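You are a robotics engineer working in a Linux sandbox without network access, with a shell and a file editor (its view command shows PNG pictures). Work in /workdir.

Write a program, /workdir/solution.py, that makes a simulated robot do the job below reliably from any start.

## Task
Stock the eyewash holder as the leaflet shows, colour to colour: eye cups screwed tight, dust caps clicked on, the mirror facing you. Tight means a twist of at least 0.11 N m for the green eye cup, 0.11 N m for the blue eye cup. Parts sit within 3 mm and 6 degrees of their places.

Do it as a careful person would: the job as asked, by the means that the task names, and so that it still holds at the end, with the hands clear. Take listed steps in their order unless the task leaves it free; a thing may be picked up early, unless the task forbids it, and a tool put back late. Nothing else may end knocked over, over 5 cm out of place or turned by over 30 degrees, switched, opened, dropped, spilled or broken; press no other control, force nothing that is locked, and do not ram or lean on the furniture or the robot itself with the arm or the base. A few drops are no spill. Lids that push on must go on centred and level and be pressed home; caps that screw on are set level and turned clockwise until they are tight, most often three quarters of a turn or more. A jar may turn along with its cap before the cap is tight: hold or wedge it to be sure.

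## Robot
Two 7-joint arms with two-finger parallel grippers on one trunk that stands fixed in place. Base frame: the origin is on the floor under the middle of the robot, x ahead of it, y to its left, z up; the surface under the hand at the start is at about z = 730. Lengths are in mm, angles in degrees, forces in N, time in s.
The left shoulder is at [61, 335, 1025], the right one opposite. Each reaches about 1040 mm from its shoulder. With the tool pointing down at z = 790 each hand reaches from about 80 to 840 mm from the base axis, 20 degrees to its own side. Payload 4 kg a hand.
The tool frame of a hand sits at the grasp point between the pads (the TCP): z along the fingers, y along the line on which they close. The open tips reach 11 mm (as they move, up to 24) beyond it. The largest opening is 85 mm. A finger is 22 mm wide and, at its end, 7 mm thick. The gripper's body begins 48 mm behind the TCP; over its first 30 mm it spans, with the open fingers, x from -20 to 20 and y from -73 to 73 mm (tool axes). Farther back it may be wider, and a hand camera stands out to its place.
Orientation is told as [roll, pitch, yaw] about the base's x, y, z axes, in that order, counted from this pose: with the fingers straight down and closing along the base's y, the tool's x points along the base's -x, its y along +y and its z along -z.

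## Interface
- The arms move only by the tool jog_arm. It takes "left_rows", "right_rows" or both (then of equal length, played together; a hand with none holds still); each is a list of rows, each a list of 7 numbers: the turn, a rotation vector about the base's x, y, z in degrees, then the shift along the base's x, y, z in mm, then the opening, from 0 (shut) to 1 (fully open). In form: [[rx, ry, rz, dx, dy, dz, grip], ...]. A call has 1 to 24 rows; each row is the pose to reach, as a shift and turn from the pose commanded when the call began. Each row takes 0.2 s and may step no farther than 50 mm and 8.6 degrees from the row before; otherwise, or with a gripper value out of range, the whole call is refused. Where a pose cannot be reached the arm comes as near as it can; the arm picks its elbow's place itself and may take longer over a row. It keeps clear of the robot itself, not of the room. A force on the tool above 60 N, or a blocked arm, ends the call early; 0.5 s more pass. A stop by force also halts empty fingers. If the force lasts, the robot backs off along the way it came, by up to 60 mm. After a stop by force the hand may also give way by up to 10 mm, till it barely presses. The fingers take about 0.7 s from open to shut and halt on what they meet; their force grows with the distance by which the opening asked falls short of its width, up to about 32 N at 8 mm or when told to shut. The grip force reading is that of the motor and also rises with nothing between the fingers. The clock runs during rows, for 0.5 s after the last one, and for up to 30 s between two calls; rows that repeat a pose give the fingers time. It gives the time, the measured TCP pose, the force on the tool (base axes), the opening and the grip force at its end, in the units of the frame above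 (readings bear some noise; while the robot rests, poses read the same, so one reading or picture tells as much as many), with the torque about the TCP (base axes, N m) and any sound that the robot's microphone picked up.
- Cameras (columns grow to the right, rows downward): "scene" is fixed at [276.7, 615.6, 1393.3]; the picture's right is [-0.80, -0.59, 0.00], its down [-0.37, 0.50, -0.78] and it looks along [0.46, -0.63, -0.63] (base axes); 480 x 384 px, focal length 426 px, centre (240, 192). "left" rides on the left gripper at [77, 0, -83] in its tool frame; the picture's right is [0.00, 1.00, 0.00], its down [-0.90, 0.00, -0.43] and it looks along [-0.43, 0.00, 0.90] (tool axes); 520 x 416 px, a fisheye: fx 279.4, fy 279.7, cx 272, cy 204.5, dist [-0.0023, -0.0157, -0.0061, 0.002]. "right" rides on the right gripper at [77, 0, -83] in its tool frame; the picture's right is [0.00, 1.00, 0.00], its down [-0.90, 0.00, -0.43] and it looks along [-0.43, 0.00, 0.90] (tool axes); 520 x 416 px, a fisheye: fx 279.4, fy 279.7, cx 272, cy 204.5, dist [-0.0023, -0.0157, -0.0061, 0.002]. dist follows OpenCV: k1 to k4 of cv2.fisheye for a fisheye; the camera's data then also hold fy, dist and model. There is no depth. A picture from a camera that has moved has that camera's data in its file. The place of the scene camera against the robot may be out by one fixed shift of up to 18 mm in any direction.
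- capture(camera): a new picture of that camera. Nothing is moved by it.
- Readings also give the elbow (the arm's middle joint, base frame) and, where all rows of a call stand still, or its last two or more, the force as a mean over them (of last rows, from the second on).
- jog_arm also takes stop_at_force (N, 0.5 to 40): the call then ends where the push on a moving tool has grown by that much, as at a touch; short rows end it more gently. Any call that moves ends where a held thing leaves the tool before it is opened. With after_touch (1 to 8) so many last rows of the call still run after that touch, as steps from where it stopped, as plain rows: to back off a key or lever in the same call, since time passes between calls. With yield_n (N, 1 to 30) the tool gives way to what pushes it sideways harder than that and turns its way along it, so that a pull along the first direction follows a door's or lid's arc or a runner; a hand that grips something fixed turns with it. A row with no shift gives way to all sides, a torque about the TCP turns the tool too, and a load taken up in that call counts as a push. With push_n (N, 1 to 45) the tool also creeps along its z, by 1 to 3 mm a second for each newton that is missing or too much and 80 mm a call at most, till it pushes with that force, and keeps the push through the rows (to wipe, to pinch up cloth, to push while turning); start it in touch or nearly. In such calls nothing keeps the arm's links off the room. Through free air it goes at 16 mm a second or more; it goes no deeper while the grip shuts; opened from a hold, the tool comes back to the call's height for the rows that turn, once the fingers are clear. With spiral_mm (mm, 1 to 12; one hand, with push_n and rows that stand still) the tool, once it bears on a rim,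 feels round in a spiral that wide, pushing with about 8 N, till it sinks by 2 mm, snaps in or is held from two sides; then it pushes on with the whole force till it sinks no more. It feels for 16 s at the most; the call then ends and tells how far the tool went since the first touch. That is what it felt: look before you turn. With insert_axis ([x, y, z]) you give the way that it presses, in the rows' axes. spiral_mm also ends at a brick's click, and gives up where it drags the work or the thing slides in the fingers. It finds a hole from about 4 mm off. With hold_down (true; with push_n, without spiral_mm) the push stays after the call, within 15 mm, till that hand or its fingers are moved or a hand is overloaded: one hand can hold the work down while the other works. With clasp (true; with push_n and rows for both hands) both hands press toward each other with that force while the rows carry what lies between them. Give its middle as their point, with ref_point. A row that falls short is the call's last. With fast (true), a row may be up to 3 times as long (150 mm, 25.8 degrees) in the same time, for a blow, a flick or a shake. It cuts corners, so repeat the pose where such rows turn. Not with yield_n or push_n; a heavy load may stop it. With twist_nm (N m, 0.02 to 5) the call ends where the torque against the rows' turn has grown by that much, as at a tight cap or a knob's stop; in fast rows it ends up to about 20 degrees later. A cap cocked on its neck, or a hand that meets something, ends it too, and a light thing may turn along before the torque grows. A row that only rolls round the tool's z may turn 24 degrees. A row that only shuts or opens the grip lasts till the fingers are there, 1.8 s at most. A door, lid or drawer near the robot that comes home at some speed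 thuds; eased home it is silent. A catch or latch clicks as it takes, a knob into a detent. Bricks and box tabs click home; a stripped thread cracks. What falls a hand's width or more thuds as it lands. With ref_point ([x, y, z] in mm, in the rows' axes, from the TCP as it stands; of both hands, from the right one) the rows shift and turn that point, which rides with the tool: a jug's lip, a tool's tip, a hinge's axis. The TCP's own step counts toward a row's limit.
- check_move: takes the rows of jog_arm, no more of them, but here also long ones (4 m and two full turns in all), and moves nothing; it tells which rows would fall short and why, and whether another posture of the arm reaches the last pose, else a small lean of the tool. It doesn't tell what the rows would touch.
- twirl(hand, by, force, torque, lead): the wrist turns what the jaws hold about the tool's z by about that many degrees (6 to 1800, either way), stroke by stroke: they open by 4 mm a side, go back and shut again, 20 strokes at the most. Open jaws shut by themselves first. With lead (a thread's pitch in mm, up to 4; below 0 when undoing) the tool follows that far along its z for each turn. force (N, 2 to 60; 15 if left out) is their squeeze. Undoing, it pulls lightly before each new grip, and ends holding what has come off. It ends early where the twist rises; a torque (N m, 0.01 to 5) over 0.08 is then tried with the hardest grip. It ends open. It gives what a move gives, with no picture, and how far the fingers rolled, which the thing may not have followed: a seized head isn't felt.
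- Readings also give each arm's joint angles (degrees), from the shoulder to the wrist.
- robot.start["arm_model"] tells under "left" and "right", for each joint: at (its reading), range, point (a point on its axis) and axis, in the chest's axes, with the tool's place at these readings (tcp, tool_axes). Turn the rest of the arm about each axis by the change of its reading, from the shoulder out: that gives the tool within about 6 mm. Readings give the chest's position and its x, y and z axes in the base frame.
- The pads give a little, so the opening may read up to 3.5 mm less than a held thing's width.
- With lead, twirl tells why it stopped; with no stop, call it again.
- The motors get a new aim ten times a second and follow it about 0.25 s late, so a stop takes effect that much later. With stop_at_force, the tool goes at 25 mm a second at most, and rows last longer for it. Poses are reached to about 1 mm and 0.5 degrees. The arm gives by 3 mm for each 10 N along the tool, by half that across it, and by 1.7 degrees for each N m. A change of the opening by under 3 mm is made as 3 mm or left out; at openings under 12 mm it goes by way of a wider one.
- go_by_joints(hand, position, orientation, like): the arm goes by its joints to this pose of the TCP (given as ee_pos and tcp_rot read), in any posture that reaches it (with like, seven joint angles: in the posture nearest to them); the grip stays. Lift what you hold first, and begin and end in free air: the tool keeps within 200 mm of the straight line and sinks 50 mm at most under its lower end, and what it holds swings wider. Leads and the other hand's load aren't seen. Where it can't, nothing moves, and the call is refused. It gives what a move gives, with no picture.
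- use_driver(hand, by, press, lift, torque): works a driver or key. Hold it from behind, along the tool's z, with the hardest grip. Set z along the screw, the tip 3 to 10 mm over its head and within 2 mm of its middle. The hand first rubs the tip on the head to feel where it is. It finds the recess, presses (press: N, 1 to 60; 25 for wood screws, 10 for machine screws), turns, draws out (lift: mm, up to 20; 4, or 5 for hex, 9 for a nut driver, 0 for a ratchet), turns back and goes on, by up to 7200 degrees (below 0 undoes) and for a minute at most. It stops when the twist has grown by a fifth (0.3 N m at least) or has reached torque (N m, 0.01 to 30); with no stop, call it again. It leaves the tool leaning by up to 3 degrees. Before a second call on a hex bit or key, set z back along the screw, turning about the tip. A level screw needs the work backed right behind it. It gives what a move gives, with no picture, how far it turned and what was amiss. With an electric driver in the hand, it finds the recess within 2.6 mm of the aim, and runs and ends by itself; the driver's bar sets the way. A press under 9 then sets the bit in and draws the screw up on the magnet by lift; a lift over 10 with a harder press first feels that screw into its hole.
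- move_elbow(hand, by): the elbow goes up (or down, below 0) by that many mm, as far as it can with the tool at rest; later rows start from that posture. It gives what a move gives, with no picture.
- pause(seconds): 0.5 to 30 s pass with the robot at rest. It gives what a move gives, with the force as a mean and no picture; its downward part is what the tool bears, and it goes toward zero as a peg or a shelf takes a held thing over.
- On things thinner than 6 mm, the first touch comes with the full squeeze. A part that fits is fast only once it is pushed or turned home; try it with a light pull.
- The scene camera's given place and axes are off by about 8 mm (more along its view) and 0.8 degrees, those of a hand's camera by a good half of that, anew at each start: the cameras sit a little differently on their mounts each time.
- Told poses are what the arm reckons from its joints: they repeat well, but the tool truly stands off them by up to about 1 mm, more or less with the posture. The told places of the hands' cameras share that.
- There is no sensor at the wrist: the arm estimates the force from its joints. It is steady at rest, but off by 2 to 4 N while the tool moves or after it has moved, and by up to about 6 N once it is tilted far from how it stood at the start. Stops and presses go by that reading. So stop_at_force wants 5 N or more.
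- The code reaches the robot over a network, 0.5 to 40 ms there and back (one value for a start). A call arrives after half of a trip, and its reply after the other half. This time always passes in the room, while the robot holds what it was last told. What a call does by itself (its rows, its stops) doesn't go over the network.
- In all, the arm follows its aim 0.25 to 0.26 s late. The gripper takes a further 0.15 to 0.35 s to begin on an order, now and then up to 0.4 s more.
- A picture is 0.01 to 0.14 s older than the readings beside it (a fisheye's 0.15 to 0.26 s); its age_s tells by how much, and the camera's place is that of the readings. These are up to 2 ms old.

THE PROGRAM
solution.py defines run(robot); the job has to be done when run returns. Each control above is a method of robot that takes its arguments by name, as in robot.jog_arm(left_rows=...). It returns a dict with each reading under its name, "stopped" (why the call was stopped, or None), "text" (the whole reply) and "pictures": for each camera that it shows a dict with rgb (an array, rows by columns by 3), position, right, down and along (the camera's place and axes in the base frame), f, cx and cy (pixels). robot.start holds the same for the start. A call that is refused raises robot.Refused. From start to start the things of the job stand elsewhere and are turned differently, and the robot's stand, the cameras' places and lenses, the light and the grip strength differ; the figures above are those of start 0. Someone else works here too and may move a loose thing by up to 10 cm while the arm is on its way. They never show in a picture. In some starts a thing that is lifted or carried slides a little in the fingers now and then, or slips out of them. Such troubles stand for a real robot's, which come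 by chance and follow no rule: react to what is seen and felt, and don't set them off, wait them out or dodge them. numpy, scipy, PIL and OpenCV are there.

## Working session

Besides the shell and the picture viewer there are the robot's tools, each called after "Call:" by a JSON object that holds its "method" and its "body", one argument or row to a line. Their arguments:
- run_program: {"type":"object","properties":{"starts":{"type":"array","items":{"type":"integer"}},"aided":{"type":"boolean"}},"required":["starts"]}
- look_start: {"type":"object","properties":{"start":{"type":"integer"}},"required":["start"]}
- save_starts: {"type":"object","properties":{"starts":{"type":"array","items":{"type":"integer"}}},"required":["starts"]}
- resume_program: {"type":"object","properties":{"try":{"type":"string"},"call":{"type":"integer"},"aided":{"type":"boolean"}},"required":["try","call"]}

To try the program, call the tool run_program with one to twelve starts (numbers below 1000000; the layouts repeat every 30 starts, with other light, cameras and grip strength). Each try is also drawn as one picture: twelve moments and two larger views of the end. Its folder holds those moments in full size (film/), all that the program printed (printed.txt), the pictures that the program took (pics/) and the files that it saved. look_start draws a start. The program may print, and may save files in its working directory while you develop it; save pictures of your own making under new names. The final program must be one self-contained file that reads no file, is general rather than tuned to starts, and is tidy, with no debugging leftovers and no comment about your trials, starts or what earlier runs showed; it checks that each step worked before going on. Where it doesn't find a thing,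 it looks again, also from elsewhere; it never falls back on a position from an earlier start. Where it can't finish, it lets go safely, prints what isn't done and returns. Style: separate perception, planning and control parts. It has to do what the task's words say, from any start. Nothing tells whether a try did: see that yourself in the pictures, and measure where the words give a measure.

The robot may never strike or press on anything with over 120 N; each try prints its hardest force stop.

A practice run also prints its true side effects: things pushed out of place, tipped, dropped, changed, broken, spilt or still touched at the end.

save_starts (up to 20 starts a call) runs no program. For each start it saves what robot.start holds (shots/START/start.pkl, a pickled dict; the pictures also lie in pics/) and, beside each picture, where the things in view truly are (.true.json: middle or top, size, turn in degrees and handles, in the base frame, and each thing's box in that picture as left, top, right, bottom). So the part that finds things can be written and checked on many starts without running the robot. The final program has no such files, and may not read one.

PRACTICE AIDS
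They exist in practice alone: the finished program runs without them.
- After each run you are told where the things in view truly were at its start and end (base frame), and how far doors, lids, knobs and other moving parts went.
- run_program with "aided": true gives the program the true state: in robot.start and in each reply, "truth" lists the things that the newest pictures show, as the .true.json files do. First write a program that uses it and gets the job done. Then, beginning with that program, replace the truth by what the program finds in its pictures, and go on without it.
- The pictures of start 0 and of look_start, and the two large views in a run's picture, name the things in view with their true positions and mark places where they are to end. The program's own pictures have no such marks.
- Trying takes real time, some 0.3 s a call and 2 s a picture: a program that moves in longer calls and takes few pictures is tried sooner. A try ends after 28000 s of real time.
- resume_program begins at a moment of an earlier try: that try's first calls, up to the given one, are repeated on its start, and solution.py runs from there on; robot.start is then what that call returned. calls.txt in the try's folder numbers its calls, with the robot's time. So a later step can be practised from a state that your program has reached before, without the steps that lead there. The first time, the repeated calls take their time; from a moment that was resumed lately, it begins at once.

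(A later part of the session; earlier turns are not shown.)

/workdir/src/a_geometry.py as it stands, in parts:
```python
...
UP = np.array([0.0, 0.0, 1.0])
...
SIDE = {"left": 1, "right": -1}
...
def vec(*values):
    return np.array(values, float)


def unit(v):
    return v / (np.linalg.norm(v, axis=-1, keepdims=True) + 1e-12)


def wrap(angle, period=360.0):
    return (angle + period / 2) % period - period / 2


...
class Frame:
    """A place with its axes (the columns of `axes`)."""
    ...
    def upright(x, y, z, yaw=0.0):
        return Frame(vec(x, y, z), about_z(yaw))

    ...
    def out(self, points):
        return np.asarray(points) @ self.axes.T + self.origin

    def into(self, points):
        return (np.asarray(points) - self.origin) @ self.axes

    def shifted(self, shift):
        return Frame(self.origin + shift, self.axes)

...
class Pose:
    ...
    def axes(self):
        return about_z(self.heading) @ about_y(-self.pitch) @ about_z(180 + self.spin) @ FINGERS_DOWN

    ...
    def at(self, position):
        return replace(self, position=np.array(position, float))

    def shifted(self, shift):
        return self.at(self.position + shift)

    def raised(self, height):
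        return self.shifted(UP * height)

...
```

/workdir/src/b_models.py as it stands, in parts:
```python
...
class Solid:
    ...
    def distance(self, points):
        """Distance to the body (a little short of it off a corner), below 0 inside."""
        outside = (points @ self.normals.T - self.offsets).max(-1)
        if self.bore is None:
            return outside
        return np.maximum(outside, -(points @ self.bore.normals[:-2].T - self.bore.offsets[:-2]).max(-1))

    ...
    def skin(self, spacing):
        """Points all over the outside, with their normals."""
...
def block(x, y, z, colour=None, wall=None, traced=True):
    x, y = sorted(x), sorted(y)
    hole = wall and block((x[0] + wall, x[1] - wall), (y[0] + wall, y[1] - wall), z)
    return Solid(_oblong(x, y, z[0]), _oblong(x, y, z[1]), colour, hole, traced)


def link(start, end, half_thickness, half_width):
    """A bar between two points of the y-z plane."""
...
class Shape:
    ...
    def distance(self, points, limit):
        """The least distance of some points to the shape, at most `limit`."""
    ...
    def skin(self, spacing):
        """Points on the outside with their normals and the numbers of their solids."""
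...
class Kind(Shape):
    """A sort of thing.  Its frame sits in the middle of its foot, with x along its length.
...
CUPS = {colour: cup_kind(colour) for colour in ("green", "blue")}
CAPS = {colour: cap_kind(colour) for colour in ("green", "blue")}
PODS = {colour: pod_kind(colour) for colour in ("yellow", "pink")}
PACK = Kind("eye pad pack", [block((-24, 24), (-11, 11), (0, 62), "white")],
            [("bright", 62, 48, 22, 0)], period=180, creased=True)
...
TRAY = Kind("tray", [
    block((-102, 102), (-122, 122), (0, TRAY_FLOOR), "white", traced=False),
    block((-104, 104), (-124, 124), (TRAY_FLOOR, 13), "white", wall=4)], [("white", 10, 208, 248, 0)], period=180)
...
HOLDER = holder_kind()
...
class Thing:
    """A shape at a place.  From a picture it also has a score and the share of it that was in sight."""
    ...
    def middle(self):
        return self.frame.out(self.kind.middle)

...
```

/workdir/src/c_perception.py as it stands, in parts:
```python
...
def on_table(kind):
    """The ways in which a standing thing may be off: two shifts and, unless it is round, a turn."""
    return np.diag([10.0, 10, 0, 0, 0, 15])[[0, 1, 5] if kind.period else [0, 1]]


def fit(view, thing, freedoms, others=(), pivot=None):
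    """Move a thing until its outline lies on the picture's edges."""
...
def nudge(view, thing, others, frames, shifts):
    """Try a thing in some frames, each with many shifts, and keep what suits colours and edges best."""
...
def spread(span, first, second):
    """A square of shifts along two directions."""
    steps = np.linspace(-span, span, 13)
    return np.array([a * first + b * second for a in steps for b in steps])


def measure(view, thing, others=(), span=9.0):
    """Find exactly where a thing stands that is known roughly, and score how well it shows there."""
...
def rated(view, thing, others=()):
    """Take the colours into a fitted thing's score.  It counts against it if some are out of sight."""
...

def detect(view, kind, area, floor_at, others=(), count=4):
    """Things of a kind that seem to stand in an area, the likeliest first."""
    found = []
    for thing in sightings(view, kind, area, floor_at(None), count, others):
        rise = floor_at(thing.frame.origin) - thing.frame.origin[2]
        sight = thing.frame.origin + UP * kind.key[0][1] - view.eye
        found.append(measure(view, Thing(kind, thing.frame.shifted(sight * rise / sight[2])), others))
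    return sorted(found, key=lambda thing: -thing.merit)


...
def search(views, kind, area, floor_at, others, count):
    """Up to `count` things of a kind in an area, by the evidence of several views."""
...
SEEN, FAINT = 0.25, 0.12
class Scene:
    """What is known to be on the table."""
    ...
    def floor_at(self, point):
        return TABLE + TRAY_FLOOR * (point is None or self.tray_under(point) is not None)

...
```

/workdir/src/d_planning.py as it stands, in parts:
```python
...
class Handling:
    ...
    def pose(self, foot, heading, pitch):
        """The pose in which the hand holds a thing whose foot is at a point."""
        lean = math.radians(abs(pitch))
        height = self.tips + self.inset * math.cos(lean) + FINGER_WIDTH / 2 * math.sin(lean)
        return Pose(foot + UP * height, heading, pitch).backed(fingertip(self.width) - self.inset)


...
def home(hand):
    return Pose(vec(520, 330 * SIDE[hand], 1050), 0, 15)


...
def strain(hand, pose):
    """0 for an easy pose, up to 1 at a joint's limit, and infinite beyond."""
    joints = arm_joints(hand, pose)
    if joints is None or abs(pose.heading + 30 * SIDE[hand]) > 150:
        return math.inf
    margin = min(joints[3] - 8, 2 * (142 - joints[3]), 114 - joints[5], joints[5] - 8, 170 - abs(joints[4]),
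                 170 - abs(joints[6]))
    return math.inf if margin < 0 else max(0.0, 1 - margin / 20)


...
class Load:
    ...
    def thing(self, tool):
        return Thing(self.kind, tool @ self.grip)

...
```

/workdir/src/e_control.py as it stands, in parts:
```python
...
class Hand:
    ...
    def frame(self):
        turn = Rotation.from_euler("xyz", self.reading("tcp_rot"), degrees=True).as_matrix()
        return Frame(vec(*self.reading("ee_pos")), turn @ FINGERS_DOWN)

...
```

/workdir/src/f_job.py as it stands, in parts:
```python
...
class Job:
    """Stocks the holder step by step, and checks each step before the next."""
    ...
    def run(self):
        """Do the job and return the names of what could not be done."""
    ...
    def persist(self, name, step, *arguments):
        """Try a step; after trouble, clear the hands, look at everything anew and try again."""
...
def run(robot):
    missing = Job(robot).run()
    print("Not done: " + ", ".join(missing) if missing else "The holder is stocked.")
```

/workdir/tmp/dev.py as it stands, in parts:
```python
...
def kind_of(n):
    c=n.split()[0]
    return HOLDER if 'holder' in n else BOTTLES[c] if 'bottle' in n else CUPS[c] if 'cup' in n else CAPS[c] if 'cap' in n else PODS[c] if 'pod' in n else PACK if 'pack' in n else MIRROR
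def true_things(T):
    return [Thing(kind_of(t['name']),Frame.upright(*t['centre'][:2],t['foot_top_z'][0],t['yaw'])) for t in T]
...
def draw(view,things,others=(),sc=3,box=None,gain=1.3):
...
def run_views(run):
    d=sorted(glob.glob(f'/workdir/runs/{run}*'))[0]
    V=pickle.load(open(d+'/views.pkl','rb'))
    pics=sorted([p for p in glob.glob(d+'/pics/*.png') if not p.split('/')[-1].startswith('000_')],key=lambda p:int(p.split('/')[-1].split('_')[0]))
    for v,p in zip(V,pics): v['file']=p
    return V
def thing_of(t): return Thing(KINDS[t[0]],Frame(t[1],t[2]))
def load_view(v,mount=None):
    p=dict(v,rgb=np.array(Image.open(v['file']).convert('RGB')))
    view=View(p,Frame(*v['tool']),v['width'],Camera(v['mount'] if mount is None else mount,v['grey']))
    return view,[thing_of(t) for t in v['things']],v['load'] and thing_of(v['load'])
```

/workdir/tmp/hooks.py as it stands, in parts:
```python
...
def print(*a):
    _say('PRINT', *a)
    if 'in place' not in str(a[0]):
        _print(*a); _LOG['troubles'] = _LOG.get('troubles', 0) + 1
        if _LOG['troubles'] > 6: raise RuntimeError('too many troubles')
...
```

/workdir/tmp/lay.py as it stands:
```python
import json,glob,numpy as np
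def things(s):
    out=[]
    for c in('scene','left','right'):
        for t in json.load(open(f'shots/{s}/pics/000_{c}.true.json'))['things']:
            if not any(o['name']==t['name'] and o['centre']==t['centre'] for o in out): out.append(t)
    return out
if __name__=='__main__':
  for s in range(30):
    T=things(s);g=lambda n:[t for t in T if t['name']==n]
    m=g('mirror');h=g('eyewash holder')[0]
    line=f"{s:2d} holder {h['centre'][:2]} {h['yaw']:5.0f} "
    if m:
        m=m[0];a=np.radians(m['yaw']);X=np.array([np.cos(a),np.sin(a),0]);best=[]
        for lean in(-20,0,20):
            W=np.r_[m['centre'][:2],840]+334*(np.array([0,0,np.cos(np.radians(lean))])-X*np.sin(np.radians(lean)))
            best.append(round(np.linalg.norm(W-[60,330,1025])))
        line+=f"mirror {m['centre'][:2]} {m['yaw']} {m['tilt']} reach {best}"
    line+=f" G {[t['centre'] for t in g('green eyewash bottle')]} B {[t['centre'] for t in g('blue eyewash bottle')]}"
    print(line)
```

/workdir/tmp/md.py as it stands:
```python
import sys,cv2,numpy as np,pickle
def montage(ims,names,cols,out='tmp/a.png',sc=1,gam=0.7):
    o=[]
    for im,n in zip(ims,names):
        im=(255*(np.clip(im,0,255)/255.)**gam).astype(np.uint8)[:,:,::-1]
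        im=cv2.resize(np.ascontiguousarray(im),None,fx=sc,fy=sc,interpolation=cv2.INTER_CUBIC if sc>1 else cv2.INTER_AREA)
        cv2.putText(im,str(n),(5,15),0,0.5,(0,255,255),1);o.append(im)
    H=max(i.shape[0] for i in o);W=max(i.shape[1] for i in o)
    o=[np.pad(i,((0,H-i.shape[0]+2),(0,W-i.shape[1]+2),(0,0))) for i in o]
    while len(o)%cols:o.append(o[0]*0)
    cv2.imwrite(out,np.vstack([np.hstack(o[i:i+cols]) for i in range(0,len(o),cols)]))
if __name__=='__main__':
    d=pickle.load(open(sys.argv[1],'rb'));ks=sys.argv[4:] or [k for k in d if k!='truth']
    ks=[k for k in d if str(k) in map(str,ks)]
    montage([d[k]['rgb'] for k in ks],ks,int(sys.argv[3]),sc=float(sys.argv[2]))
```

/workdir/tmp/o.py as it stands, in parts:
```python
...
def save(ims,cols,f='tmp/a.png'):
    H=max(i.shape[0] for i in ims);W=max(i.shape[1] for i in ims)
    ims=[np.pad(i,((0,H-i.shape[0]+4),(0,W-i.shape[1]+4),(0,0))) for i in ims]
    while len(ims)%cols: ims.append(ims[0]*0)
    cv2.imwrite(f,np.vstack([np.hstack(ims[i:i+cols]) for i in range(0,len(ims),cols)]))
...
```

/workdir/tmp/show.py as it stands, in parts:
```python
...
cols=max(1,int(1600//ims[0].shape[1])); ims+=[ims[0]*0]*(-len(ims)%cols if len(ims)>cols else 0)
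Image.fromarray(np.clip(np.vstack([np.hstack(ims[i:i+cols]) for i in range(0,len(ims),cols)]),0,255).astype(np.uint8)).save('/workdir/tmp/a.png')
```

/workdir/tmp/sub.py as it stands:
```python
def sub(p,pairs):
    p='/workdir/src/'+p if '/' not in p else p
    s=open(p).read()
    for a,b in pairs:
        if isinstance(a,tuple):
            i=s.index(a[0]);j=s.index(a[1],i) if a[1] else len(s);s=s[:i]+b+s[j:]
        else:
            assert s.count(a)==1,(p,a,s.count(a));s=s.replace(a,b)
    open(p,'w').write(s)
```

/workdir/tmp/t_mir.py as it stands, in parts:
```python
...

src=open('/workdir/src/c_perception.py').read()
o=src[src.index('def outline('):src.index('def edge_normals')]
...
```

```bash
cd /workdir && cat tmp/t_plan.py; grep -n -A14 "choose eye pad pack \[ 589" runs/027_start9/log.txt | cut -c1-150; n=$(grep "choose eye pad pack \[ 589" runs/027_start9/log.txt | head -1 | sed 's/^\[\([0-9]*\).*/\1/'); awk -v n=$n '$1>n && $1<n+32' runs/027_start9/joints.txt | cut -c1-170; python - <<'E'
import pickle
s=pickle.load(open('/workdir/shots/0/start.pkl','rb'))
print([ (j['range']) for j in s['arm_model']['right']['joints']] if 'joints' in s['arm_model']['right'] else s['arm_model']['right'].keys())
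E
```

```text
from dev import *
from lay import things
def layout(s):
    T=true_things(things(s));trays=[]
    for c,sg in(('pink',1),('yellow',-1)):
        pods=[t for t in T if t.kind is PODS[c]]
        if len(pods)<4:
            f=glob.glob(f'/workdir/runs/01[89]_start{s}/data.pkl')
            if not f: return None
            T=true_things(pickle.load(open(f[0],'rb'))['truth']);pods=[t for t in T if t.kind is PODS[c]][:4]
        F=Frame.upright(*np.mean([t.frame.origin for t in pods],0),pods[0].frame.yaw);trays.append(Thing(TRAY,F@Frame.upright(32*sg,51,-4)))
        col='green' if sg>0 else 'blue'
        for kind,at in((CUPS[col],(95,57)),(CAPS[col],(91,-17)),(PACK,(-3,83))):
            if not any(t.kind is kind and t.frame.origin[1]*sg>0 for t in T): T.append(Thing(kind,F@Frame.upright(at[0]*sg,at[1],0)))
    H=[t for t in T if t.kind is HOLDER][0]
    return H,trays,[t for t in T if t.kind is not HOLDER]
if __name__=='__main__':
  for s in (range(int(sys.argv[1]),30,2) if len(sys.argv)==2 else map(int,sys.argv[2:])):
    L=layout(s)
    if L is None: print(s,'no truth');continue
    H,trays,loose=L;t0=time.time();line=f'{s} '
    try: mv=plan_holder_move(H,trays,loose)
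    except Trouble as e: print(s,e);continue
    if mv:
        hand,way=mv;ld=Load(HOLDER,way[0].frame.inverse()@H.frame);H=ld.thing(way[-1].frame);line+=f'{hand[0]} n{len(way)} p{way[0].pitch} {H.frame.origin[:2].round()} '
    line+='%.0fs |'%(time.time()-t0);placed=[];t0=time.time()
    for slot in leaflet():
        seat=H.frame@slot.seat
        parts=[p for p in loose if p.kind is slot.kind]
        if not parts: line+=f' (no {slot.name})';continue
        try: part,tr=choose_part(parts,seat,[H,*trays,*placed,*loose]);line+=f' {tr.hand[0]}{tr.cost:.0f}'
        except Trouble: line+=f' NONE:{slot.name}';part=parts[0]
        loose.remove(part);placed.append(Thing(slot.kind,seat))
    print(line,'%.0fs'%(time.time()-t0),flush=True)
366:[556 t=848 v92] choose eye pad pack [ 589.1 -424.9  734. ] Transfer(hand='right', pitch=35, take=90, put=90, cost=np.float64(9.528399079722718))
367-[560 t=854 v93]   follow eye pad pack True score 0.87 sight 1.00 [ 589.3 -424.8  734. ] d [0.2 0.1] yaw -89.0
368-[562 t=858 v93]   feel right False target [ 585.  -424.9  793.9] at [ 584.  -425.   793.2] F [-2.0, 1.0, -2.1]
369-[566 t=861 v94]   bring miss [ 0.  -0.1] cmd-meas [1.3 1.  0.2]
370-[567 t=862 v94]   grip right 44.5 -> 47.2
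371-[571 t=868 v95]   TRUE eye pad pack off(tool) [ 0.4 -0.1  0.4] dz -0.1 tilt 0 w 47.2
372-[571 t=868 v95]   follow holder True score 0.66 sight 0.35 [580.7 -28.3 730. ] d [-0.1  0.2] yaw -89.5
373-[571 t=868 v95]   inhand True
374-[575 t=872 v96]   TRUE eye pad pack off(tool) [ 0.4 -0.7  0.4] dz -0.1 tilt 0 w 47.2
375-[575 t=872 v96]   follow holder True score 0.56 sight 0.33 [580.6 -28.3 730. ] d [-0.1 -0. ] yaw -89.4
376-[575 t=872 v96]   inhand True
377-[580 t=876 v96]   bring miss [-0.3  0.5] cmd-meas [-0.5  0.1 -0.1]
378-[581 t=879 v96]   feel right True target [ 531.7 -141.2  791.7] at [ 532.6 -141.   797.9] F [-1.9, -0.2, -1.7]
379-[582 t=880 v96]   grip right 58 -> 58.5
380-[585 t=882 v97]   follow holder True score 0.54 sight 0.35 [580.7 -28.3 730. ] d [0.1 0. ] yaw -89.3
557 jog left [ 520.  330. 1051.] [  0.  15. 180.] J [ 6. 11.  8. 96. -2. 59.  2.] E [ 138.  327. 1438.]
558 jog right [ 584. -425.  890.] [   0.   35. -179.] J [-32.  28. -21. 120.   5.   0.  12.] E [ 222. -437. 1398.]
561 jog right [ 584. -425.  825.] [   0.   35. -179.] J [-28.  36. -16. 122.   4. -11.  14.] E [ 277. -452. 1364.]
562 jog right [ 584. -425.  793.] [   0.   35. -179.] J [-27.  41. -15. 123.   4. -17.  15.] E [ 304. -459. 1342.]
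565 jog right [ 584. -425.  794.] [   0.   35. -179.] J [-27.  41. -15. 123.   4. -17.  15.] E [ 304. -459. 1343.]
566 jog right [ 585. -424.  794.] [   0.   35. -179.] J [-26.  41. -15. 123.   4. -17.  15.] E [ 304. -458. 1343.]
567 jog right [ 585. -423.  794.] [   0.   35. -179.] J [-26.  41. -15. 123.   4. -17.  15.] E [ 305. -457. 1343.]
568 jog right [ 585. -424.  814.] [   0.   35. -179.] J [-27.  38. -16. 123.   4. -13.  14.] E [ 288. -452. 1357.]
569 jog right [ 531. -141.  910.] [   0.   35. -180.] J [ 68.  28.  49. 122. -35.   8.   5.] E [ 141. -146. 1395.]
572 jog right [ 531. -141.  832.] [   0.   35. -180.] J [ 49.  34.  23. 126. -36. -10.   4.] E [ 222. -153. 1371.]
573 jog right [ 533. -141.  833.] [   0.   35. -180.] J [ 49.  34.  23. 125. -36.  -9.   4.] E [ 222. -153. 1370.]
576 jog right [ 533. -140.  829.] [   0.   35. -180.] J [ 48.  35.  22. 125. -36. -10.   4.] E [ 225. -152. 1369.]
577 jog right [ 533. -142.  829.] [   0.   35. -180.] J [ 48.  35.  22. 125. -35. -10.   4.] E [ 226. -154. 1369.]
578 jog right [ 532. -140.  829.] [   0.   35. -180.] J [ 49.  35.  22. 125. -36. -10.   4.] E [ 224. -152. 1369.]
579 jog right [ 531. -141.  829.] [   0.   35. -180.] J [ 48.  35.  22. 126. -36. -10.   4.] E [ 225. -153. 1369.]
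580 jog right [ 532. -141.  829.] [   0.   35. -180.] J [ 48.  35.  22. 125. -35. -10.   4.] E [ 226. -153. 1369.]
581 jog right [ 533. -141.  798.] [   0.   35. -180.] J [ 44.  39.  16. 126. -33. -16.   1.] E [ 257. -150. 1350.]
582 jog right [ 533. -141.  798.] [   0.   35. -180.] J [ 44.  39.  16. 126. -33. -16.   1.] E [ 257. -150. 1350.]
583 jog right [ 533. -141.  849.] [  -0.   35. -180.] J [ 52.  32.  27. 125. -37.  -6.   5.] E [ 204. -153. 1378.]
586 jog right [ 519. -330. 1050.] [   0.   15. -180.] J [ 43.  14.  55.  97. -16.  60.  16.] E [ 144. -262. 1432.]
587 jog left [510. -29. 955.] [  -0.   35. -180.] J [ 60.  28.  10.  99.  38.  37. -79.] E [ 165.  160. 1395.]
dict_keys(['at', 'range', 'point', 'axis', 'slides', 'tcp', 'tool_axes'])
```

```bash
cd /workdir && python - <<'E'
import sys;sys.path.insert(0,'tmp')
from sub import sub
sub('d_planning.py',[('''    margin = min(joints[3] - 8, 2 * (142 - joints[3]), 114 - joints[5], joints[5] - 8, 170 - abs(joints[4]),
                 170 - abs(joints[6]))
''','''    wrist = min(joints[5] - 8, 170 - abs(joints[4]), 170 - abs(joints[6]))
    if joints[5] < 40 or abs(joints[4]) > 150:  # the arm gets there through the stretched wrist
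        wrist = max(wrist, 7)
    margin = min(joints[3] - 8, 2 * (142 - joints[3]), 114 - joints[5], wrist)
''')])
E
cat > tmp/t_plan.py <<'E'
from dev import *
from lay import things
def layout(s):
    T=true_things(things(s));trays=[]
    for c,sg in(('pink',1),('yellow',-1)):
        pods=[t for t in T if t.kind is PODS[c]]
        if len(pods)<4:
            f=glob.glob(f'/workdir/runs/01[89]_start{s}/data.pkl')
            if not f: return None
            T=true_things(pickle.load(open(f[0],'rb'))['truth']);pods=[t for t in T if t.kind is PODS[c]][:4]
        F=Frame.upright(*np.mean([t.frame.origin for t in pods],0),pods[0].frame.yaw);trays.append(Thing(TRAY,F@Frame.upright(32*sg,51,-4)))
        col='green' if sg>0 else 'blue'
        for kind,at in((CUPS[col],(95,57)),(CAPS[col],(91,-17)),(PACK,(-3,83))):
            if not any(t.kind is kind and t.frame.origin[1]*sg>0 for t in T): T.append(Thing(kind,F@Frame.upright(at[0]*sg,at[1],0)))
    H=[t for t in T if t.kind is HOLDER][0]
    return H,trays,[t for t in T if t.kind is not HOLDER]
E
cat > tmp/t_job.py <<'E'
# kinematic dry run of the real Job code: python t_job.py half [seed: move things about]
from t_plan import *
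import dev
class FV:
    def __init__(s,h): s.tool=h.frame
class FH(Hand):
    def __init__(s,link,name):
        s.link,s.name,s.side,s.opening,s.pose,s.load,s.w=link,name,SIDE[name],85,home(name),None,85
    width=property(lambda s:s.w);flipped=False;frame=property(lambda s:s.pose.frame)
    def look(s): return FV(s)
    def grip(s,o): s.opening=s.w=o;return o
    def move(s,*p,step=45,opening=None):
        if opening is not None: s.grip(opening)
        s.pose=p[-1]
    def feel(s,p,force=6):
        j=s.link.job
        if force==7 and s.load: s.pose=p.raised(6);return True
        s.pose=p;return False
    def bring(s,pt,t): s.pose=s.pose.shifted((t-s.frame.out(pt))*[1,1,0])
    def press(s,f,e): s.link.sounds.append('click')
    def screw(s,a,t): s.pose=s.pose.raised(-6);return 720,True
    def tug(s): return True
    def take_posture(s,p): s.pose=p
class FL:
    def __init__(s,r): s.sounds=[]
dev.Link,dev.Hand=FL,FH
dev.measure=lambda v,t,o=(),span=0:t
dev.slide=lambda *a:0.0
Scene.follow=Scene.follow_around=lambda *a:True
Scene.misses=lambda *a:False
Job.survey=Job.get_ready=lambda *a:None
def close_on(self,hand,h): hand.w=h.width-.5
Job.close_on=close_on
OUT=[];dev.print=lambda x:OUT.append(x) if 'in place' not in x else None
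def shuffle(rng,sc,n):
    for t in rng.choice([t for t in sc.loose if not t.kind.stand],n,replace=False):
        for _ in range(200):
            a=rng.uniform(0,6.28);p=t.frame.origin+rng.uniform(30,100)*vec(np.cos(a),np.sin(a),0);p[2]=sc.floor_at(p)
            c=Thing(t.kind,Frame.upright(*p,t.frame.yaw+rng.uniform(-20,20)*bool(t.kind.period)));P=c.frame.out(c.kind.skin(6.)[0])
            if p[0]>440 and all(o.kind.distance(o.frame.into(P),8)>=8 for o in sc.things(t,*sc.trays)) and all(tr.kind.solids[1].distance(tr.frame.into(P)).min()>0 for tr in sc.trays): t.frame=c.frame;break
if __name__=='__main__':
  for s in range(int(sys.argv[1]),30,2):
    L=layout(s)
    if L is None: print(s,'no truth');continue
    j=Job(None);j.link.job=j;j.scene.holder,j.scene.trays,j.scene.loose=L;t0=time.time();OUT.clear()
    j.persist('h',j.turn_holder)
    if len(sys.argv)>2: shuffle(np.random.default_rng(s+100*int(sys.argv[2])),j.scene,4)
    before={t:t.frame for t in j.scene.loose}
    miss=j.run();print(s,'%.0fs'%(time.time()-t0),sorted(set(OUT)),miss,[(t.kind.name,t.frame.origin[:2].round(),round(t.frame.yaw)) for t in j.scene.loose],flush=True)
E
cd tmp; export OMP_NUM_THREADS=1; (timeout 560 python t_job.py 0 > o0.txt 2>&1 & timeout 560 python t_job.py 1 > o1.txt 2>&1; wait); cat o0.txt o1.txt | cut -c1-260
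```

```text
Traceback (most recent call last):
  File "/workdir/tmp/t_job.py", line 43, in <module>
    L=layout(s)
  File "/workdir/tmp/t_plan.py", line 4, in layout
    T=true_things(things(s));trays=[]
                  ~~~~~~^^^
  File "/workdir/tmp/lay.py", line 5, in things
    for t in json.load(open(f'shots/{s}/pics/000_{c}.true.json'))['things']:
                       ~~~~^^^^^^^^^^^^^^^^^^^^^^^^^^^^^^^^^^^^^
FileNotFoundError: [Errno 2] No such file or directory: 'shots/0/pics/000_scene.true.json'
Traceback (most recent call last):
  File "/workdir/tmp/t_job.py", line 43, in <module>
    L=layout(s)
  File "/workdir/tmp/t_plan.py", line 4, in layout
    T=true_things(things(s));trays=[]
                  ~~~~~~^^^
  File "/workdir/tmp/lay.py", line 5, in things
    for t in json.load(open(f'shots/{s}/pics/000_{c}.true.json'))['things']:
                       ~~~~^^^^^^^^^^^^^^^^^^^^^^^^^^^^^^^^^^^^^
FileNotFoundError: [Errno 2] No such file or directory: 'shots/1/pics/000_scene.true.json'
```

```bash
cd /workdir; export OMP_NUM_THREADS=1; (timeout 560 python tmp/t_job.py 0 > tmp/o0.txt 2>&1 & timeout 560 python tmp/t_job.py 1 > tmp/o1.txt 2>&1; wait); cat tmp/o0.txt tmp/o1.txt | cut -c1-260
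```

```text
0 11s [] [] []
2 9s [] [] []
4 9s [] [] []
6 9s [] [] []
8 8s [] [] []
10 9s [] [] []
12 8s [] [] []
14 10s [] [] []
16 10s [] [] []
18 9s [] [] []
20 9s [] [] []
22 10s [] [] []
24 10s [] [] []
26 9s [] [] []
28 9s [] [] []
1 10s [] [] []
3 9s [] [] []
5 9s [] [] []
7 9s [] [] []
9 9s [] [] []
11 9s [] [] []
13 9s [] [] []
15 9s [] [] []
17 9s [] [] []
19 10s [] [] []
21 10s [] [] []
23 10s [] [] []
25 9s [] [] []
27 9s [] [] []
29 10s [] [] []
```

```bash
cd /workdir; export OMP_NUM_THREADS=1; (timeout 560 python tmp/t_job.py 0 1 > tmp/o0.txt 2>&1 & timeout 560 python tmp/t_job.py 1 1 > tmp/o1.txt 2>&1; wait); cat tmp/o0.txt tmp/o1.txt | grep -v "\[\] \[\] \[\]" | cut -c1-330; cat tmp/o0.txt tmp/o1.txt | wc -l
```

```text
22 10s ['blue dust cap: no hand can bring it to its place.'] ['blue dust cap'] [('blue dust cap', array([ 637., -229.]), -91)]
26 9s ['blue dust cap: no hand can bring it to its place.'] [] []
30
```

```bash
cd /workdir; export OMP_NUM_THREADS=1; cat > tmp/t_slide.py <<'E'
from dev import *
def held_views(runs):
    for run in runs:
        V=run_views(run)
        for i,v in enumerate(V):
            if not v['load'] or not v['truth'] or 'file' not in v: continue
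            view,things,load=load_view(v)
            T=[t for t in v['truth'] if kind_of(t['name']) is load.kind]
            t=min(T,key=lambda t:np.linalg.norm(vec(*t['centre'])-load.middle),default=None)
            drop=0.
            if t is not None and np.linalg.norm(vec(*t['centre'])-load.middle)<30: drop=load.middle[2]-t['centre'][2]
            yield run,i,view,[t for t in things if t.kind is not TRAY],load,drop
if __name__=='__main__':
    import itertools
    out=[]
    for run,i,view,things,load,drop in held_views(['027_start23','026_start15']):
        if (run,i) in (('027_start23',10),('027_start23',60),('026_start15',122),('026_start15',17)) or (run=='027_start23' and load.kind.name not in [o[0] for o in out]):
            im=draw(view,[load],things,sc=1.2,box=(140,120,260,290));cv2.putText(im,f'{i} {load.kind.name} {drop:.0f}',(3,15),0,.5,(255,255,0));out.append((load.kind.name,im))
    ims=[o[1] for o in out][:12]
    while len(ims)%4: ims.append(ims[0]*0)
    Image.fromarray(np.clip(np.vstack([np.hstack(ims[k:k+4]) for k in range(0,len(ims),4)]),0,255).astype('uint8')).save('/workdir/tmp/a.png')
E
python tmp/t_slide.py
```

```text
(no output)
```

View /workdir/tmp/a.png

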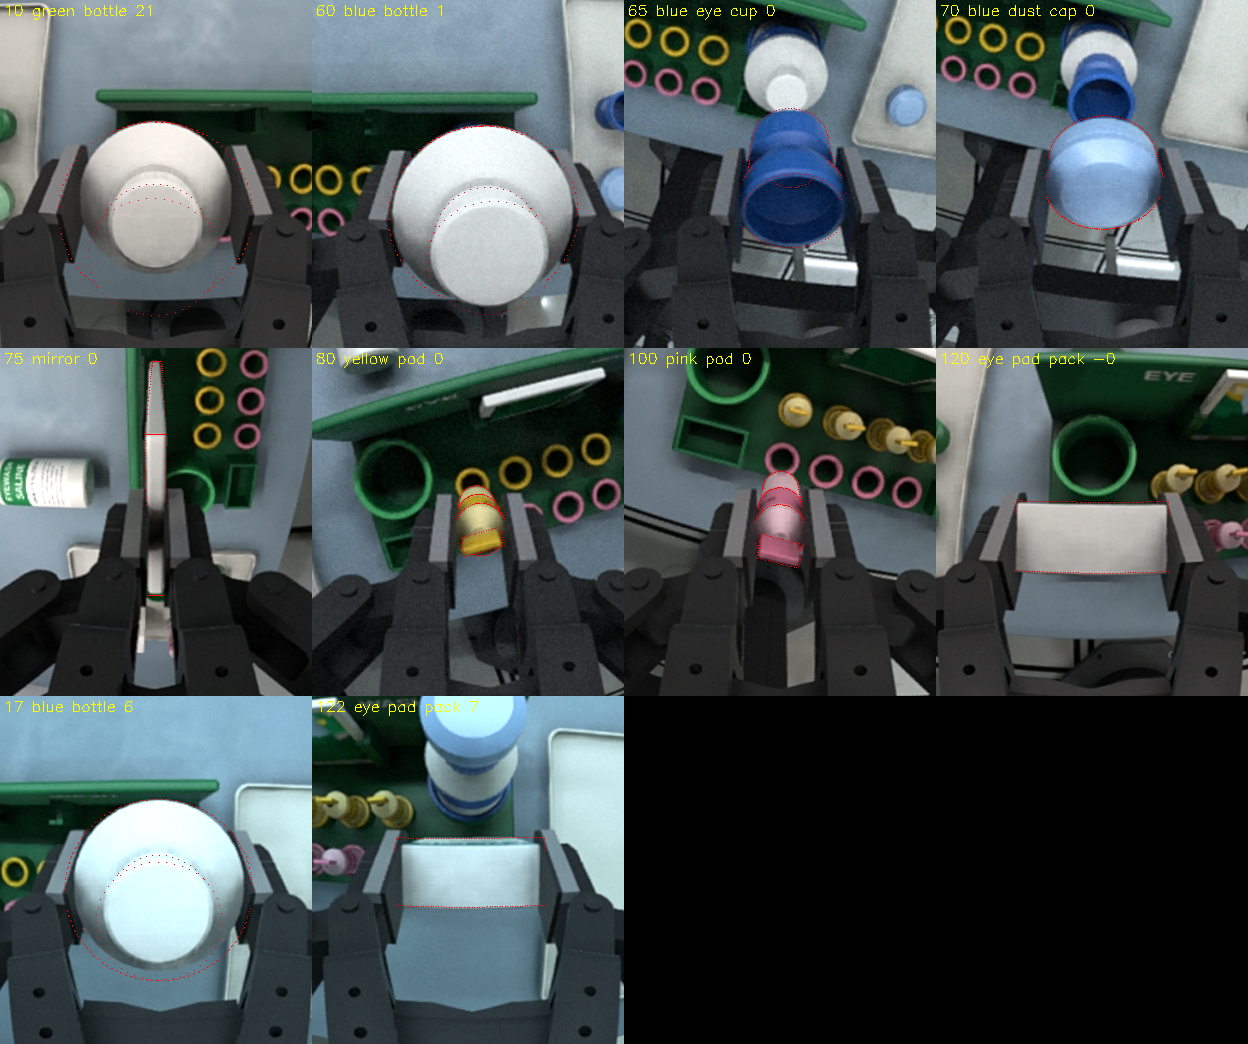

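```bash
cd /workdir; export OMP_NUM_THREADS=1; python - <<'E'
import sys;sys.path.insert(0,'tmp')
from sub import sub
sub('c_perception.py',[('''def detect(view, kind''','''def slide(view, held):
    """How far a held thing has slid down between the fingers; 0 unless the picture clearly shows it."""
    freedoms = np.zeros((3, 6))
    freedoms[:, :3] = 3 * UP, unit(np.cross(view.tool.axes[:, 1], UP)), view.tool.axes[:, 1]
    shifts = np.mgrid[-2:2.1, -2:2.1:0.7, -1:1.1].reshape(3, -1).T @ unit(freedoms[:, :3])
    fits = []
    for drop in range(0, 29, 4):
        frame = held.frame.shifted(-UP * drop)
        fits.append(rated(view, fit(view, nudge(view, Thing(held.kind, frame), (), [frame], shifts), freedoms)))
    best = max(fits, key=lambda thing: thing.score)
    drop = held.frame.origin[2] - best.frame.origin[2]
    return drop if drop > 3 and best.score > max(SEEN, 1.15 * fits[0].score) else 0.0


def detect(view, kind''')])
E
cat > tmp/t_slide2.py <<'E'
from t_slide import *
from collections import defaultdict
rng=np.random.default_rng(0);R=defaultdict(list);t0=time.time();n=0
for run,i,view,things,load,drop in held_views(sys.argv[1:]):
    if i%2 and abs(drop)<3: continue
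    e0=slide(view,load);d=rng.uniform(4,22)
    e1=slide(view,Thing(load.kind,load.frame.shifted(UP*(d-drop)))) ;n+=2
    k=load.kind.name.split(' ',1)[-1];R[k].append((e0-drop,e1-d))
    if abs(drop)>3 or e0 or abs(e1-d)>3: print(run,i,load.kind.name,'true %.1f est %.1f | synth %.1f est %.1f'%(drop,e0,d,e1))
for k,r in R.items(): r=np.array(r);print(k,len(r),'real rms %.1f'%np.sqrt((r[:,0]**2).mean()),'synth med %.1f p90 %.1f'%(np.median(r[:,1]),np.percentile(abs(r[:,1]),90)))
print('%.2f s each'%((time.time()-t0)/n))
E
cd tmp; (timeout 560 python t_slide2.py 027_start23 026_start15 027_start9 027_start13 > o0.txt 2>&1 & timeout 560 python t_slide2.py 027_start22 027_start14 027_start24 026_start17 > o1.txt 2>&1; wait); cat o0.txt o1.txt
```

```text
027_start23 10 green bottle true 20.9 est 22.9 | synth 15.5 est 21.9
027_start23 11 green bottle true 20.8 est 22.2 | synth 8.9 est 10.3
027_start23 12 green bottle true 20.5 est 22.0 | synth 4.7 est 6.2
027_start23 13 green bottle true 20.5 est 22.0 | synth 4.3 est 5.8
027_start23 14 green bottle true 20.7 est 21.7 | synth 18.6 est 19.6
027_start23 15 green bottle true 20.1 est 21.7 | synth 20.4 est 22.0
027_start23 60 blue bottle true 1.4 est 0.0 | synth 14.9 est 20.3
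027_start23 86 yellow pod true 0.2 est 0.0 | synth 4.0 est 0.0
027_start23 96 yellow pod true -0.2 est 0.0 | synth 4.6 est 0.0
027_start23 106 pink pod true 1.5 est 0.0 | synth 7.2 est 0.0
026_start15 10 green bottle true 0.2 est 0.0 | synth 4.5 est 0.0
026_start15 17 blue bottle true 5.8 est 7.6 | synth 15.6 est 17.5
026_start15 18 blue bottle true 6.3 est 6.6 | synth 15.1 est 15.4
026_start15 19 blue bottle true 5.7 est 6.5 | synth 10.9 est 11.7
026_start15 20 blue bottle true 5.6 est 6.6 | synth 21.9 est 23.0
026_start15 68 yellow pod true -0.1 est 0.0 | synth 13.5 est 0.0
026_start15 74 yellow pod true -0.1 est 0.0 | synth 9.6 est 0.0
026_start15 80 yellow pod true 0.2 est 0.0 | synth 12.7 est 33.2
026_start15 92 pink pod true 0.0 est 0.0 | synth 20.8 est 26.0
026_start15 98 pink pod true 0.5 est 0.0 | synth 10.4 est 0.0
026_start15 104 pink pod true -0.4 est 0.0 | synth 14.3 est 18.8
026_start15 110 pink pod true 0.6 est 0.0 | synth 9.8 est 13.7
026_start15 122 eye pad pack true 7.0 est 12.2 | synth 10.1 est 15.3
026_start15 123 eye pad pack true 6.7 est 11.1 | synth 11.0 est 15.5
026_start15 124 eye pad pack true 5.7 est 0.0 | synth 20.0 est 24.3
026_start15 125 eye pad pack true 4.3 est 0.0 | synth 8.1 est 0.0
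026_start15 136 eye pad pack true 0.2 est 0.0 | synth 5.5 est 0.0
027_start9 34 green dust cap true 0.1 est 0.0 | synth 5.1 est 0.0
027_start9 46 mirror true -0.6 est 24.5 | synth 12.1 est 0.0
027_start9 56 yellow pod true 0.5 est 0.0 | synth 8.2 est 0.0
027_start9 60 yellow pod true 0.5 est 0.0 | synth 4.9 est 0.0
027_start9 70 pink pod true -0.8 est 0.0 | synth 7.6 est 0.0
027_start9 76 pink pod true -0.3 est 0.0 | synth 5.6 est 0.0
027_start9 96 eye pad pack true 0.1 est 0.0 | synth 7.6 est 0.0
027_start13 16 blue bottle true 0.5 est 0.0 | synth 10.6 est 17.4
027_start13 40 mirror true -0.1 est 0.0 | synth 21.2 est 13.0
027_start13 60 yellow pod true 0.8 est 0.0 | synth 21.9 est 27.3
027_start13 70 pink pod true -0.4 est 0.0 | synth 12.3 est 19.6
bottle 19 real rms 1.1 synth med 1.5 p90 5.6
eye cup 8 real rms 0.3 synth med 0.5 p90 1.4
dust cap 8 real rms 0.1 synth med 1.2 p90 3.5
mirror 4 real rms 12.6 synth med -3.7 p90 10.9
pod 32 real rms 0.5 synth med 1.3 p90 9.4
pad pack 12 real rms 2.9 synth med 2.5 p90 7.4
0.19 s each
027_start22 20 green eye cup true 0.4 est 0.0 | synth 4.7 est 0.0
027_start22 66 pink pod true -0.8 est 0.0 | synth 4.0 est 0.0
027_start22 76 pink pod true 0.1 est 0.0 | synth 4.6 est 0.0
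027_start22 86 eye pad pack true -0.3 est 0.0 | synth 7.2 est 0.0
027_start22 90 eye pad pack true 0.3 est 0.0 | synth 19.5 est 22.6
027_start14 16 blue bottle true -0.0 est 0.0 | synth 9.4 est 17.4
027_start14 26 blue eye cup true 0.0 est 0.0 | synth 4.5 est 0.0
027_start14 30 green dust cap true 0.2 est 0.0 | synth 6.2 est 0.0
027_start14 50 yellow pod true -0.1 est 0.0 | synth 10.9 est 0.0
027_start14 80 pink pod true -0.1 est 0.0 | synth 11.0 est 0.0
027_start14 86 eye pad pack true -0.1 est 0.0 | synth 6.4 est 0.0
027_start24 46 yellow pod true 0.4 est 0.0 | synth 9.8 est 0.0
027_start24 50 yellow pod true -0.2 est 0.0 | synth 14.7 est 18.2
027_start24 72 pink pod true -0.2 est 0.0 | synth 8.1 est 0.0
027_start24 82 pink pod true 0.3 est 0.0 | synth 5.5 est 0.0
026_start17 42 blue dust cap true 0.0 est 0.0 | synth 6.7 est 0.0
026_start17 56 yellow pod true -0.5 est 0.0 | synth 4.9 est 32.4
026_start17 60 yellow pod true 0.2 est 0.0 | synth 11.3 est 0.0
026_start17 62 yellow pod true -0.6 est 0.0 | synth 7.6 est 11.0
026_start17 66 yellow pod true 0.0 est 0.0 | synth 5.6 est 0.0
026_start17 72 yellow pod true 0.0 est 0.0 | synth 9.4 est 0.0
026_start17 78 pink pod true 0.0 est 0.0 | synth 7.6 est 0.0
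026_start17 84 pink pod true 0.1 est 0.0 | synth 10.6 est 16.8
026_start17 86 pink pod true 0.2 est 0.0 | synth 5.9 est 0.0
026_start17 98 pink pod true 1.0 est 0.0 | synth 21.2 est 25.7
026_start17 108 eye pad pack true -0.2 est 0.0 | synth 15.2 est 18.3
bottle 8 real rms 0.6 synth med 1.7 p90 3.9
eye cup 8 real rms 0.2 synth med 0.5 p90 4.6
dust cap 8 real rms 0.3 synth med 1.2 p90 6.4
mirror 5 real rms 0.3 synth med 1.6 p90 1.8
pod 40 real rms 0.3 synth med 1.4 p90 9.9
pad pack 9 real rms 0.3 synth med 2.1 p90 6.6
0.19 s each
```

```bash
cd /workdir; export OMP_NUM_THREADS=1; python - <<'E'
import sys;sys.path.insert(0,'tmp')
from sub import sub
sub('c_perception.py',[(('def slide(view','def detect(view, kind'),'')])
import re,glob,collections,numpy as np
R=collections.defaultdict(list)
for d in sorted(glob.glob('runs/02[5-7]*/log.txt')):
    L=open(d).read().split('\n');inh=False
    for l in L:
        if 'choose' in l: what=re.sub('green |blue |yellow |pink ','',l.split('choose ')[1].split(' [')[0]);inh=False
        if 'inhand' in l: inh=True
        m=re.search(r'feel \w+ (True|False) target \[(.*?)\] at \[(.*?)\]',l)
        if m and inh:
            inh=False;R[what].append(round(float(m[3].split()[2])-float(m[2].split()[2])-6))
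for k,v in R.items(): print(k,sorted(collections.Counter(v).items()))
E
cat > tmp/t_spin.py <<'E'
from dev import *
for run in sys.argv[1:]:
    V=run_views(run);prev=None
    for i,v in enumerate(V):
        if not v['load'] or 'pod' not in v['load'][0] or not v['truth']: 
            if prev is not None and v['truth']:
                t=min([t for t in v['truth'] if 'pod' in t['name']],key=lambda t:np.linalg.norm(vec(*t['centre'][:2])-prev[:2]));row.append('| %.0f'%t['yaw'])
                if abs(t['yaw']+90)>3: print(run,i,*row)
            prev=None;continue
        th=thing_of(v['load']);t=min([t for t in v['truth'] if 'pod' in t['name']],key=lambda t:np.linalg.norm(vec(*t['centre'])-th.middle))
        if prev is None: row=[]
        prev=th.middle;F=Frame(*v['tool']);row.append('(bel %.0f true %.0f head %.0f w %.1f)'%(th.frame.yaw,t['yaw'],F.yaw,v['width']))
E
cd tmp; python t_spin.py 027_start22 027_start23 027_start24 026_start15 026_start4 026_start18; grep "choose.*pod" ../runs/027_start22/log.txt | cut -c1-130
```

```text
bottle [(0, 24), (1, 7), (6, 3), (20, 1), (21, 4), (35, 1), (36, 2), (38, 1)]
eye cup [(-2, 1), (-1, 1), (0, 24), (1, 2), (4, 2), (6, 4), (9, 1)]
dust cap [(-4, 1), (0, 5), (1, 19), (2, 1), (3, 1), (5, 1), (6, 2), (8, 1)]
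mirror [(0, 14), (62, 5)]
pod [(-1, 1), (0, 104), (1, 4), (18, 2), (19, 9), (20, 3)]
eye pad pack [(-1, 6), (0, 18), (23, 1), (24, 1), (27, 1), (28, 1), (29, 1)]
027_start22 52 (bel -89 true -97 head -44 w 17.7) (bel -89 true -97 head -44 w 17.7) | -97
027_start22 72 (bel -90 true -90 head 0 w 17.9) (bel -90 true -83 head 0 w 17.7) | -82
027_start22 77 (bel -90 true -83 head 0 w 17.9) (bel -90 true -83 head 0 w 17.9) | -83
027_start23 92 (bel -90 true -90 head -0 w 18.0) (bel -90 true -80 head -0 w 17.7) | -80
027_start23 97 (bel -90 true -79 head -0 w 17.7) (bel -90 true -79 head -0 w 17.7) | -79
027_start23 112 (bel -90 true -97 head -0 w 18.0) (bel -90 true -97 head -0 w 18.0) | -97
026_start15 76 (bel -92 true -92 head -47 w 18.0) (bel -90 true -83 head -45 w 18.0) (bel -90 true -83 head -45 w 18.0) | -83
[285 t=517 v42] choose yellow pod [ 570.9 -412.   734. ] Transfer(hand='right', pitch=25, take=135, put=135, cost=np.float64(6.813
[313 t=554 v47] choose yellow pod [ 571.6 -364.3  734. ] Transfer(hand='right', pitch=25, take=45, put=45, cost=5.122407287157047)
[340 t=589 v52] choose yellow pod [ 621.1 -364.2  734. ] Transfer(hand='right', pitch=18, take=90, put=90, cost=np.float64(8.12824
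[365 t=620 v57] choose yellow pod [ 621.  -413.8  734. ] Transfer(hand='right', pitch=18, take=90, put=90, cost=np.float64(7.32242
[390 t=652 v62] choose pink pod [551.1 266.3 734. ] Transfer(hand='left', pitch=25, take=105, put=105, cost=4.819352205207052)
[417 t=686 v67] choose pink pod [598.1 266.1 734. ] Transfer(hand='left', pitch=18, take=90, put=90, cost=np.float64(5.32438001691
[444 t=720 v72] choose pink pod [602.4 315.1 734. ] Transfer(hand='left', pitch=18, take=90, put=90, cost=np.float64(7.38807331321
[473 t=755 v77] choose pink pod [553.1 316.7 734. ] Transfer(hand='left', pitch=32, take=90, put=90, cost=np.float64(7.63343936160
```

```bash
cd /workdir; export OMP_NUM_THREADS=1; python - <<'E'
import sys;sys.path.insert(0,'tmp')
from sub import sub
sub('b_models.py',[('''PACK = Kind(''','''TABS = {pod: Kind("tab", pod.solids[-1:], [], period=180, creased=True) for pod in PODS.values()}
PACK = Kind(''')])
sub('c_perception.py',[('''def detect(view, kind''','''def spin_in_hand(view, held):
    """How far a held pod has spun about its own axis, by its tab; 0 unless that shows clearly."""
    if held.kind not in TABS:
        return 0.0
    tabs = [Thing(TABS[held.kind], held.frame @ Frame.upright(0, 0, 0, turn)) for turn in range(-24, 25, 6)]
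    best = max((measure(view, tab, span=2) for tab in tabs), key=lambda tab: tab.score)
    spin = wrap(best.frame.yaw - held.frame.yaw)
    return spin if best.score > SEEN and abs(spin) > 3 else 0.0


def detect(view, kind''')])
E
cat > tmp/t_spin2.py <<'E'
from dev import *
E=[];t0=time.time()
for run in sys.argv[1:]:
    for i,v in enumerate(run_views(run)):
        if not v['load'] or 'pod' not in v['load'][0] or not v['truth']: continue
        view,_,held=load_view(v);t=min([t for t in v['truth'] if 'pod' in t['name']],key=lambda t:np.linalg.norm(vec(*t['centre'])-held.middle))
        true=wrap(t['yaw']-held.frame.yaw,180);e=spin_in_hand(view,held);E.append(e-true)
        if e or abs(true)>3: print(run,i,held.kind.name,'true %.0f est %.1f'%(true,e))
print(len(E),np.std(E),(time.time()-t0)/len(E))
E
cd tmp; (timeout 560 python t_spin2.py 027_start23 026_start15 027_start9 027_start13 026_start4 026_start8 > o0.txt 2>&1 & timeout 560 python t_spin2.py 027_start22 027_start14 027_start24 026_start17 026_start18 025_start5 > o1.txt 2>&1; wait); cat o0.txt o1.txt
```

```text
027_start23 91 yellow pod true 10 est 10.5
027_start23 95 yellow pod true 11 est 9.9
027_start23 96 yellow pod true 11 est 13.1
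027_start23 110 pink pod true -7 est -7.8
027_start23 111 pink pod true -7 est -7.8
026_start15 73 yellow pod true 0 est 4.3
026_start15 74 yellow pod true 7 est 11.5
026_start15 75 yellow pod true 7 est 5.5
026_start15 97 pink pod true 0 est -21.0
026_start15 105 pink pod true -0 est -3.3
026_start15 111 pink pod true -1 est -3.3
027_start13 45 yellow pod true 1 est -25.7
027_start13 80 pink pod true 0 est -3.3
026_start4 53 yellow pod true -0 est -3.3
026_start4 58 yellow pod true 0 est 3.6
026_start4 59 yellow pod true -0 est 11.9
026_start4 96 pink pod true 0 est -13.6
026_start8 54 yellow pod true -1 est -4.7
026_start8 55 yellow pod true -0 est -17.8
026_start8 62 yellow pod true -1 est 10.8
026_start8 82 pink pod true 0 est -20.2
129 4.304946779628842 0.1739521396252536
027_start22 50 yellow pod true -8 est -9.7
027_start22 51 yellow pod true -8 est -7.4
027_start22 60 yellow pod true -0 est 4.9
027_start22 61 yellow pod true -0 est 3.6
027_start22 71 pink pod true 7 est 8.2
027_start22 75 pink pod true 7 est 7.7
027_start22 76 pink pod true 7 est 6.8
027_start22 80 pink pod true -0 est 12.4
027_start14 51 yellow pod true -0 est 3.1
027_start14 65 pink pod true -0 est 18.1
027_start14 80 pink pod true -0 est 17.5
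027_start14 81 pink pod true -0 est -14.9
027_start24 45 yellow pod true 0 est -19.0
026_start17 54 yellow pod true -0 est -4.4
026_start17 60 yellow pod true 1 est 3.6
026_start18 64 yellow pod true -1 est 19.3
026_start18 65 yellow pod true 0 est 4.2
026_start18 82 pink pod true 1 est 15.7
026_start18 90 pink pod true 1 est -20.0
025_start5 58 yellow pod true 0 est 5.1
025_start5 59 yellow pod true -0 est 18.3
025_start5 64 yellow pod true 0 est 5.2
025_start5 82 pink pod true -0 est 22.0
025_start5 100 pink pod true -1 est 24.1
125 5.67234421885894 0.1748189468383789
```

```bash
cd /workdir; export OMP_NUM_THREADS=1; cat > tmp/t_spin3.py <<'E'
from dev import *
import os
if not os.path.exists('spin.pkl'):
    D=[]
    for run in '027_start23 026_start15 027_start9 027_start13 026_start4 026_start8 027_start22 027_start14 027_start24 026_start17 026_start18 025_start5'.split():
        for i,v in enumerate(run_views(run)):
            if not v['load'] or 'pod' not in v['load'][0] or not v['truth']: continue
            held=thing_of(v['load']);t=min([t for t in v['truth'] if 'pod' in t['name']],key=lambda t:np.linalg.norm(vec(*t['centre'])-held.middle))
            D.append((run,i,v,wrap(t['yaw']-held.frame.yaw,180)))
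    pickle.dump(D,open('spin.pkl','wb'))
D=pickle.load(open('spin.pkl','rb'))
def A(view,held):
    frames=[held.frame@Frame.upright(0,0,0,t) for t in range(-24,25,3)]
    tab=nudge(view,Thing(TABS[held.kind],held.frame),(),frames,spread(2,*held.frame.axes.T[:2]))
    return wrap(tab.frame.yaw-held.frame.yaw),wrap(fit(view,tab,on_table(tab.kind)).frame.yaw-held.frame.yaw)
def B(view,held):
    k=Kind('tab',[block((-6,6),(-1.5,1.5),(71,82),held.kind.solids[-1].colour)],[],period=180,creased=False) if 0 else PLAIN[held.kind]
    frames=[held.frame@Frame.upright(0,0,0,t) for t in range(-24,25,3)]
    tab=nudge(view,Thing(k,held.frame),(),frames,spread(2,*held.frame.axes.T[:2]))
    return wrap(tab.frame.yaw-held.frame.yaw),wrap(fit(view,tab,on_table(tab.kind)).frame.yaw-held.frame.yaw)
def C(view,held):
    frames=[held.frame@Frame.upright(0,0,0,t) for t in range(-24,25,3)]
    tab=nudge(view,Thing(TOP[held.kind],held.frame),(),frames,spread(2,*held.frame.axes.T[:2]))
    return wrap(tab.frame.yaw-held.frame.yaw),wrap(fit(view,tab,on_table(tab.kind)).frame.yaw-held.frame.yaw)
PLAIN={p:Kind('tab',p.solids[-1:],[],period=180) for p in PODS.values()}
TOP={p:Kind('tab',[block((-6,6),(-1.5,1.5),(81.9,82),p.solids[-1].colour)],[],period=180) for p in PODS.values()}
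R=[]
for run,i,v,true in D[int(sys.argv[1])::2]:
    view,_,held=load_view(v);R.append(np.r_[A(view,held),B(view,held),C(view,held)]-true)
R=np.array(R);print('rms',R.std(0),'mean',R.mean(0),'p95',np.percentile(abs(R),95,0),'max',abs(R).max(0))
E
cd tmp; python t_spin3.py 0;python t_spin3.py 1
```

```text
rms [4.6  5.17 5.31 5.95 3.58 4.  ] mean [-0.59 -1.09 -1.67 -1.28 -0.61 -0.81] p95 [12.32 14.12 12.19 12.87  7.98 10.05] max [16.1  20.81 18.17 20.05 18.17 21.46]
rms [5.15 5.75 6.03 6.81 3.03 3.18] mean [-1.01 -1.22 -1.29 -1.75 -0.32 -0.29] p95 [12.36 15.11 12.52 15.43  6.21  8.26] max [21.79 21.23 21.79 24.22 11.7  12.05]
```

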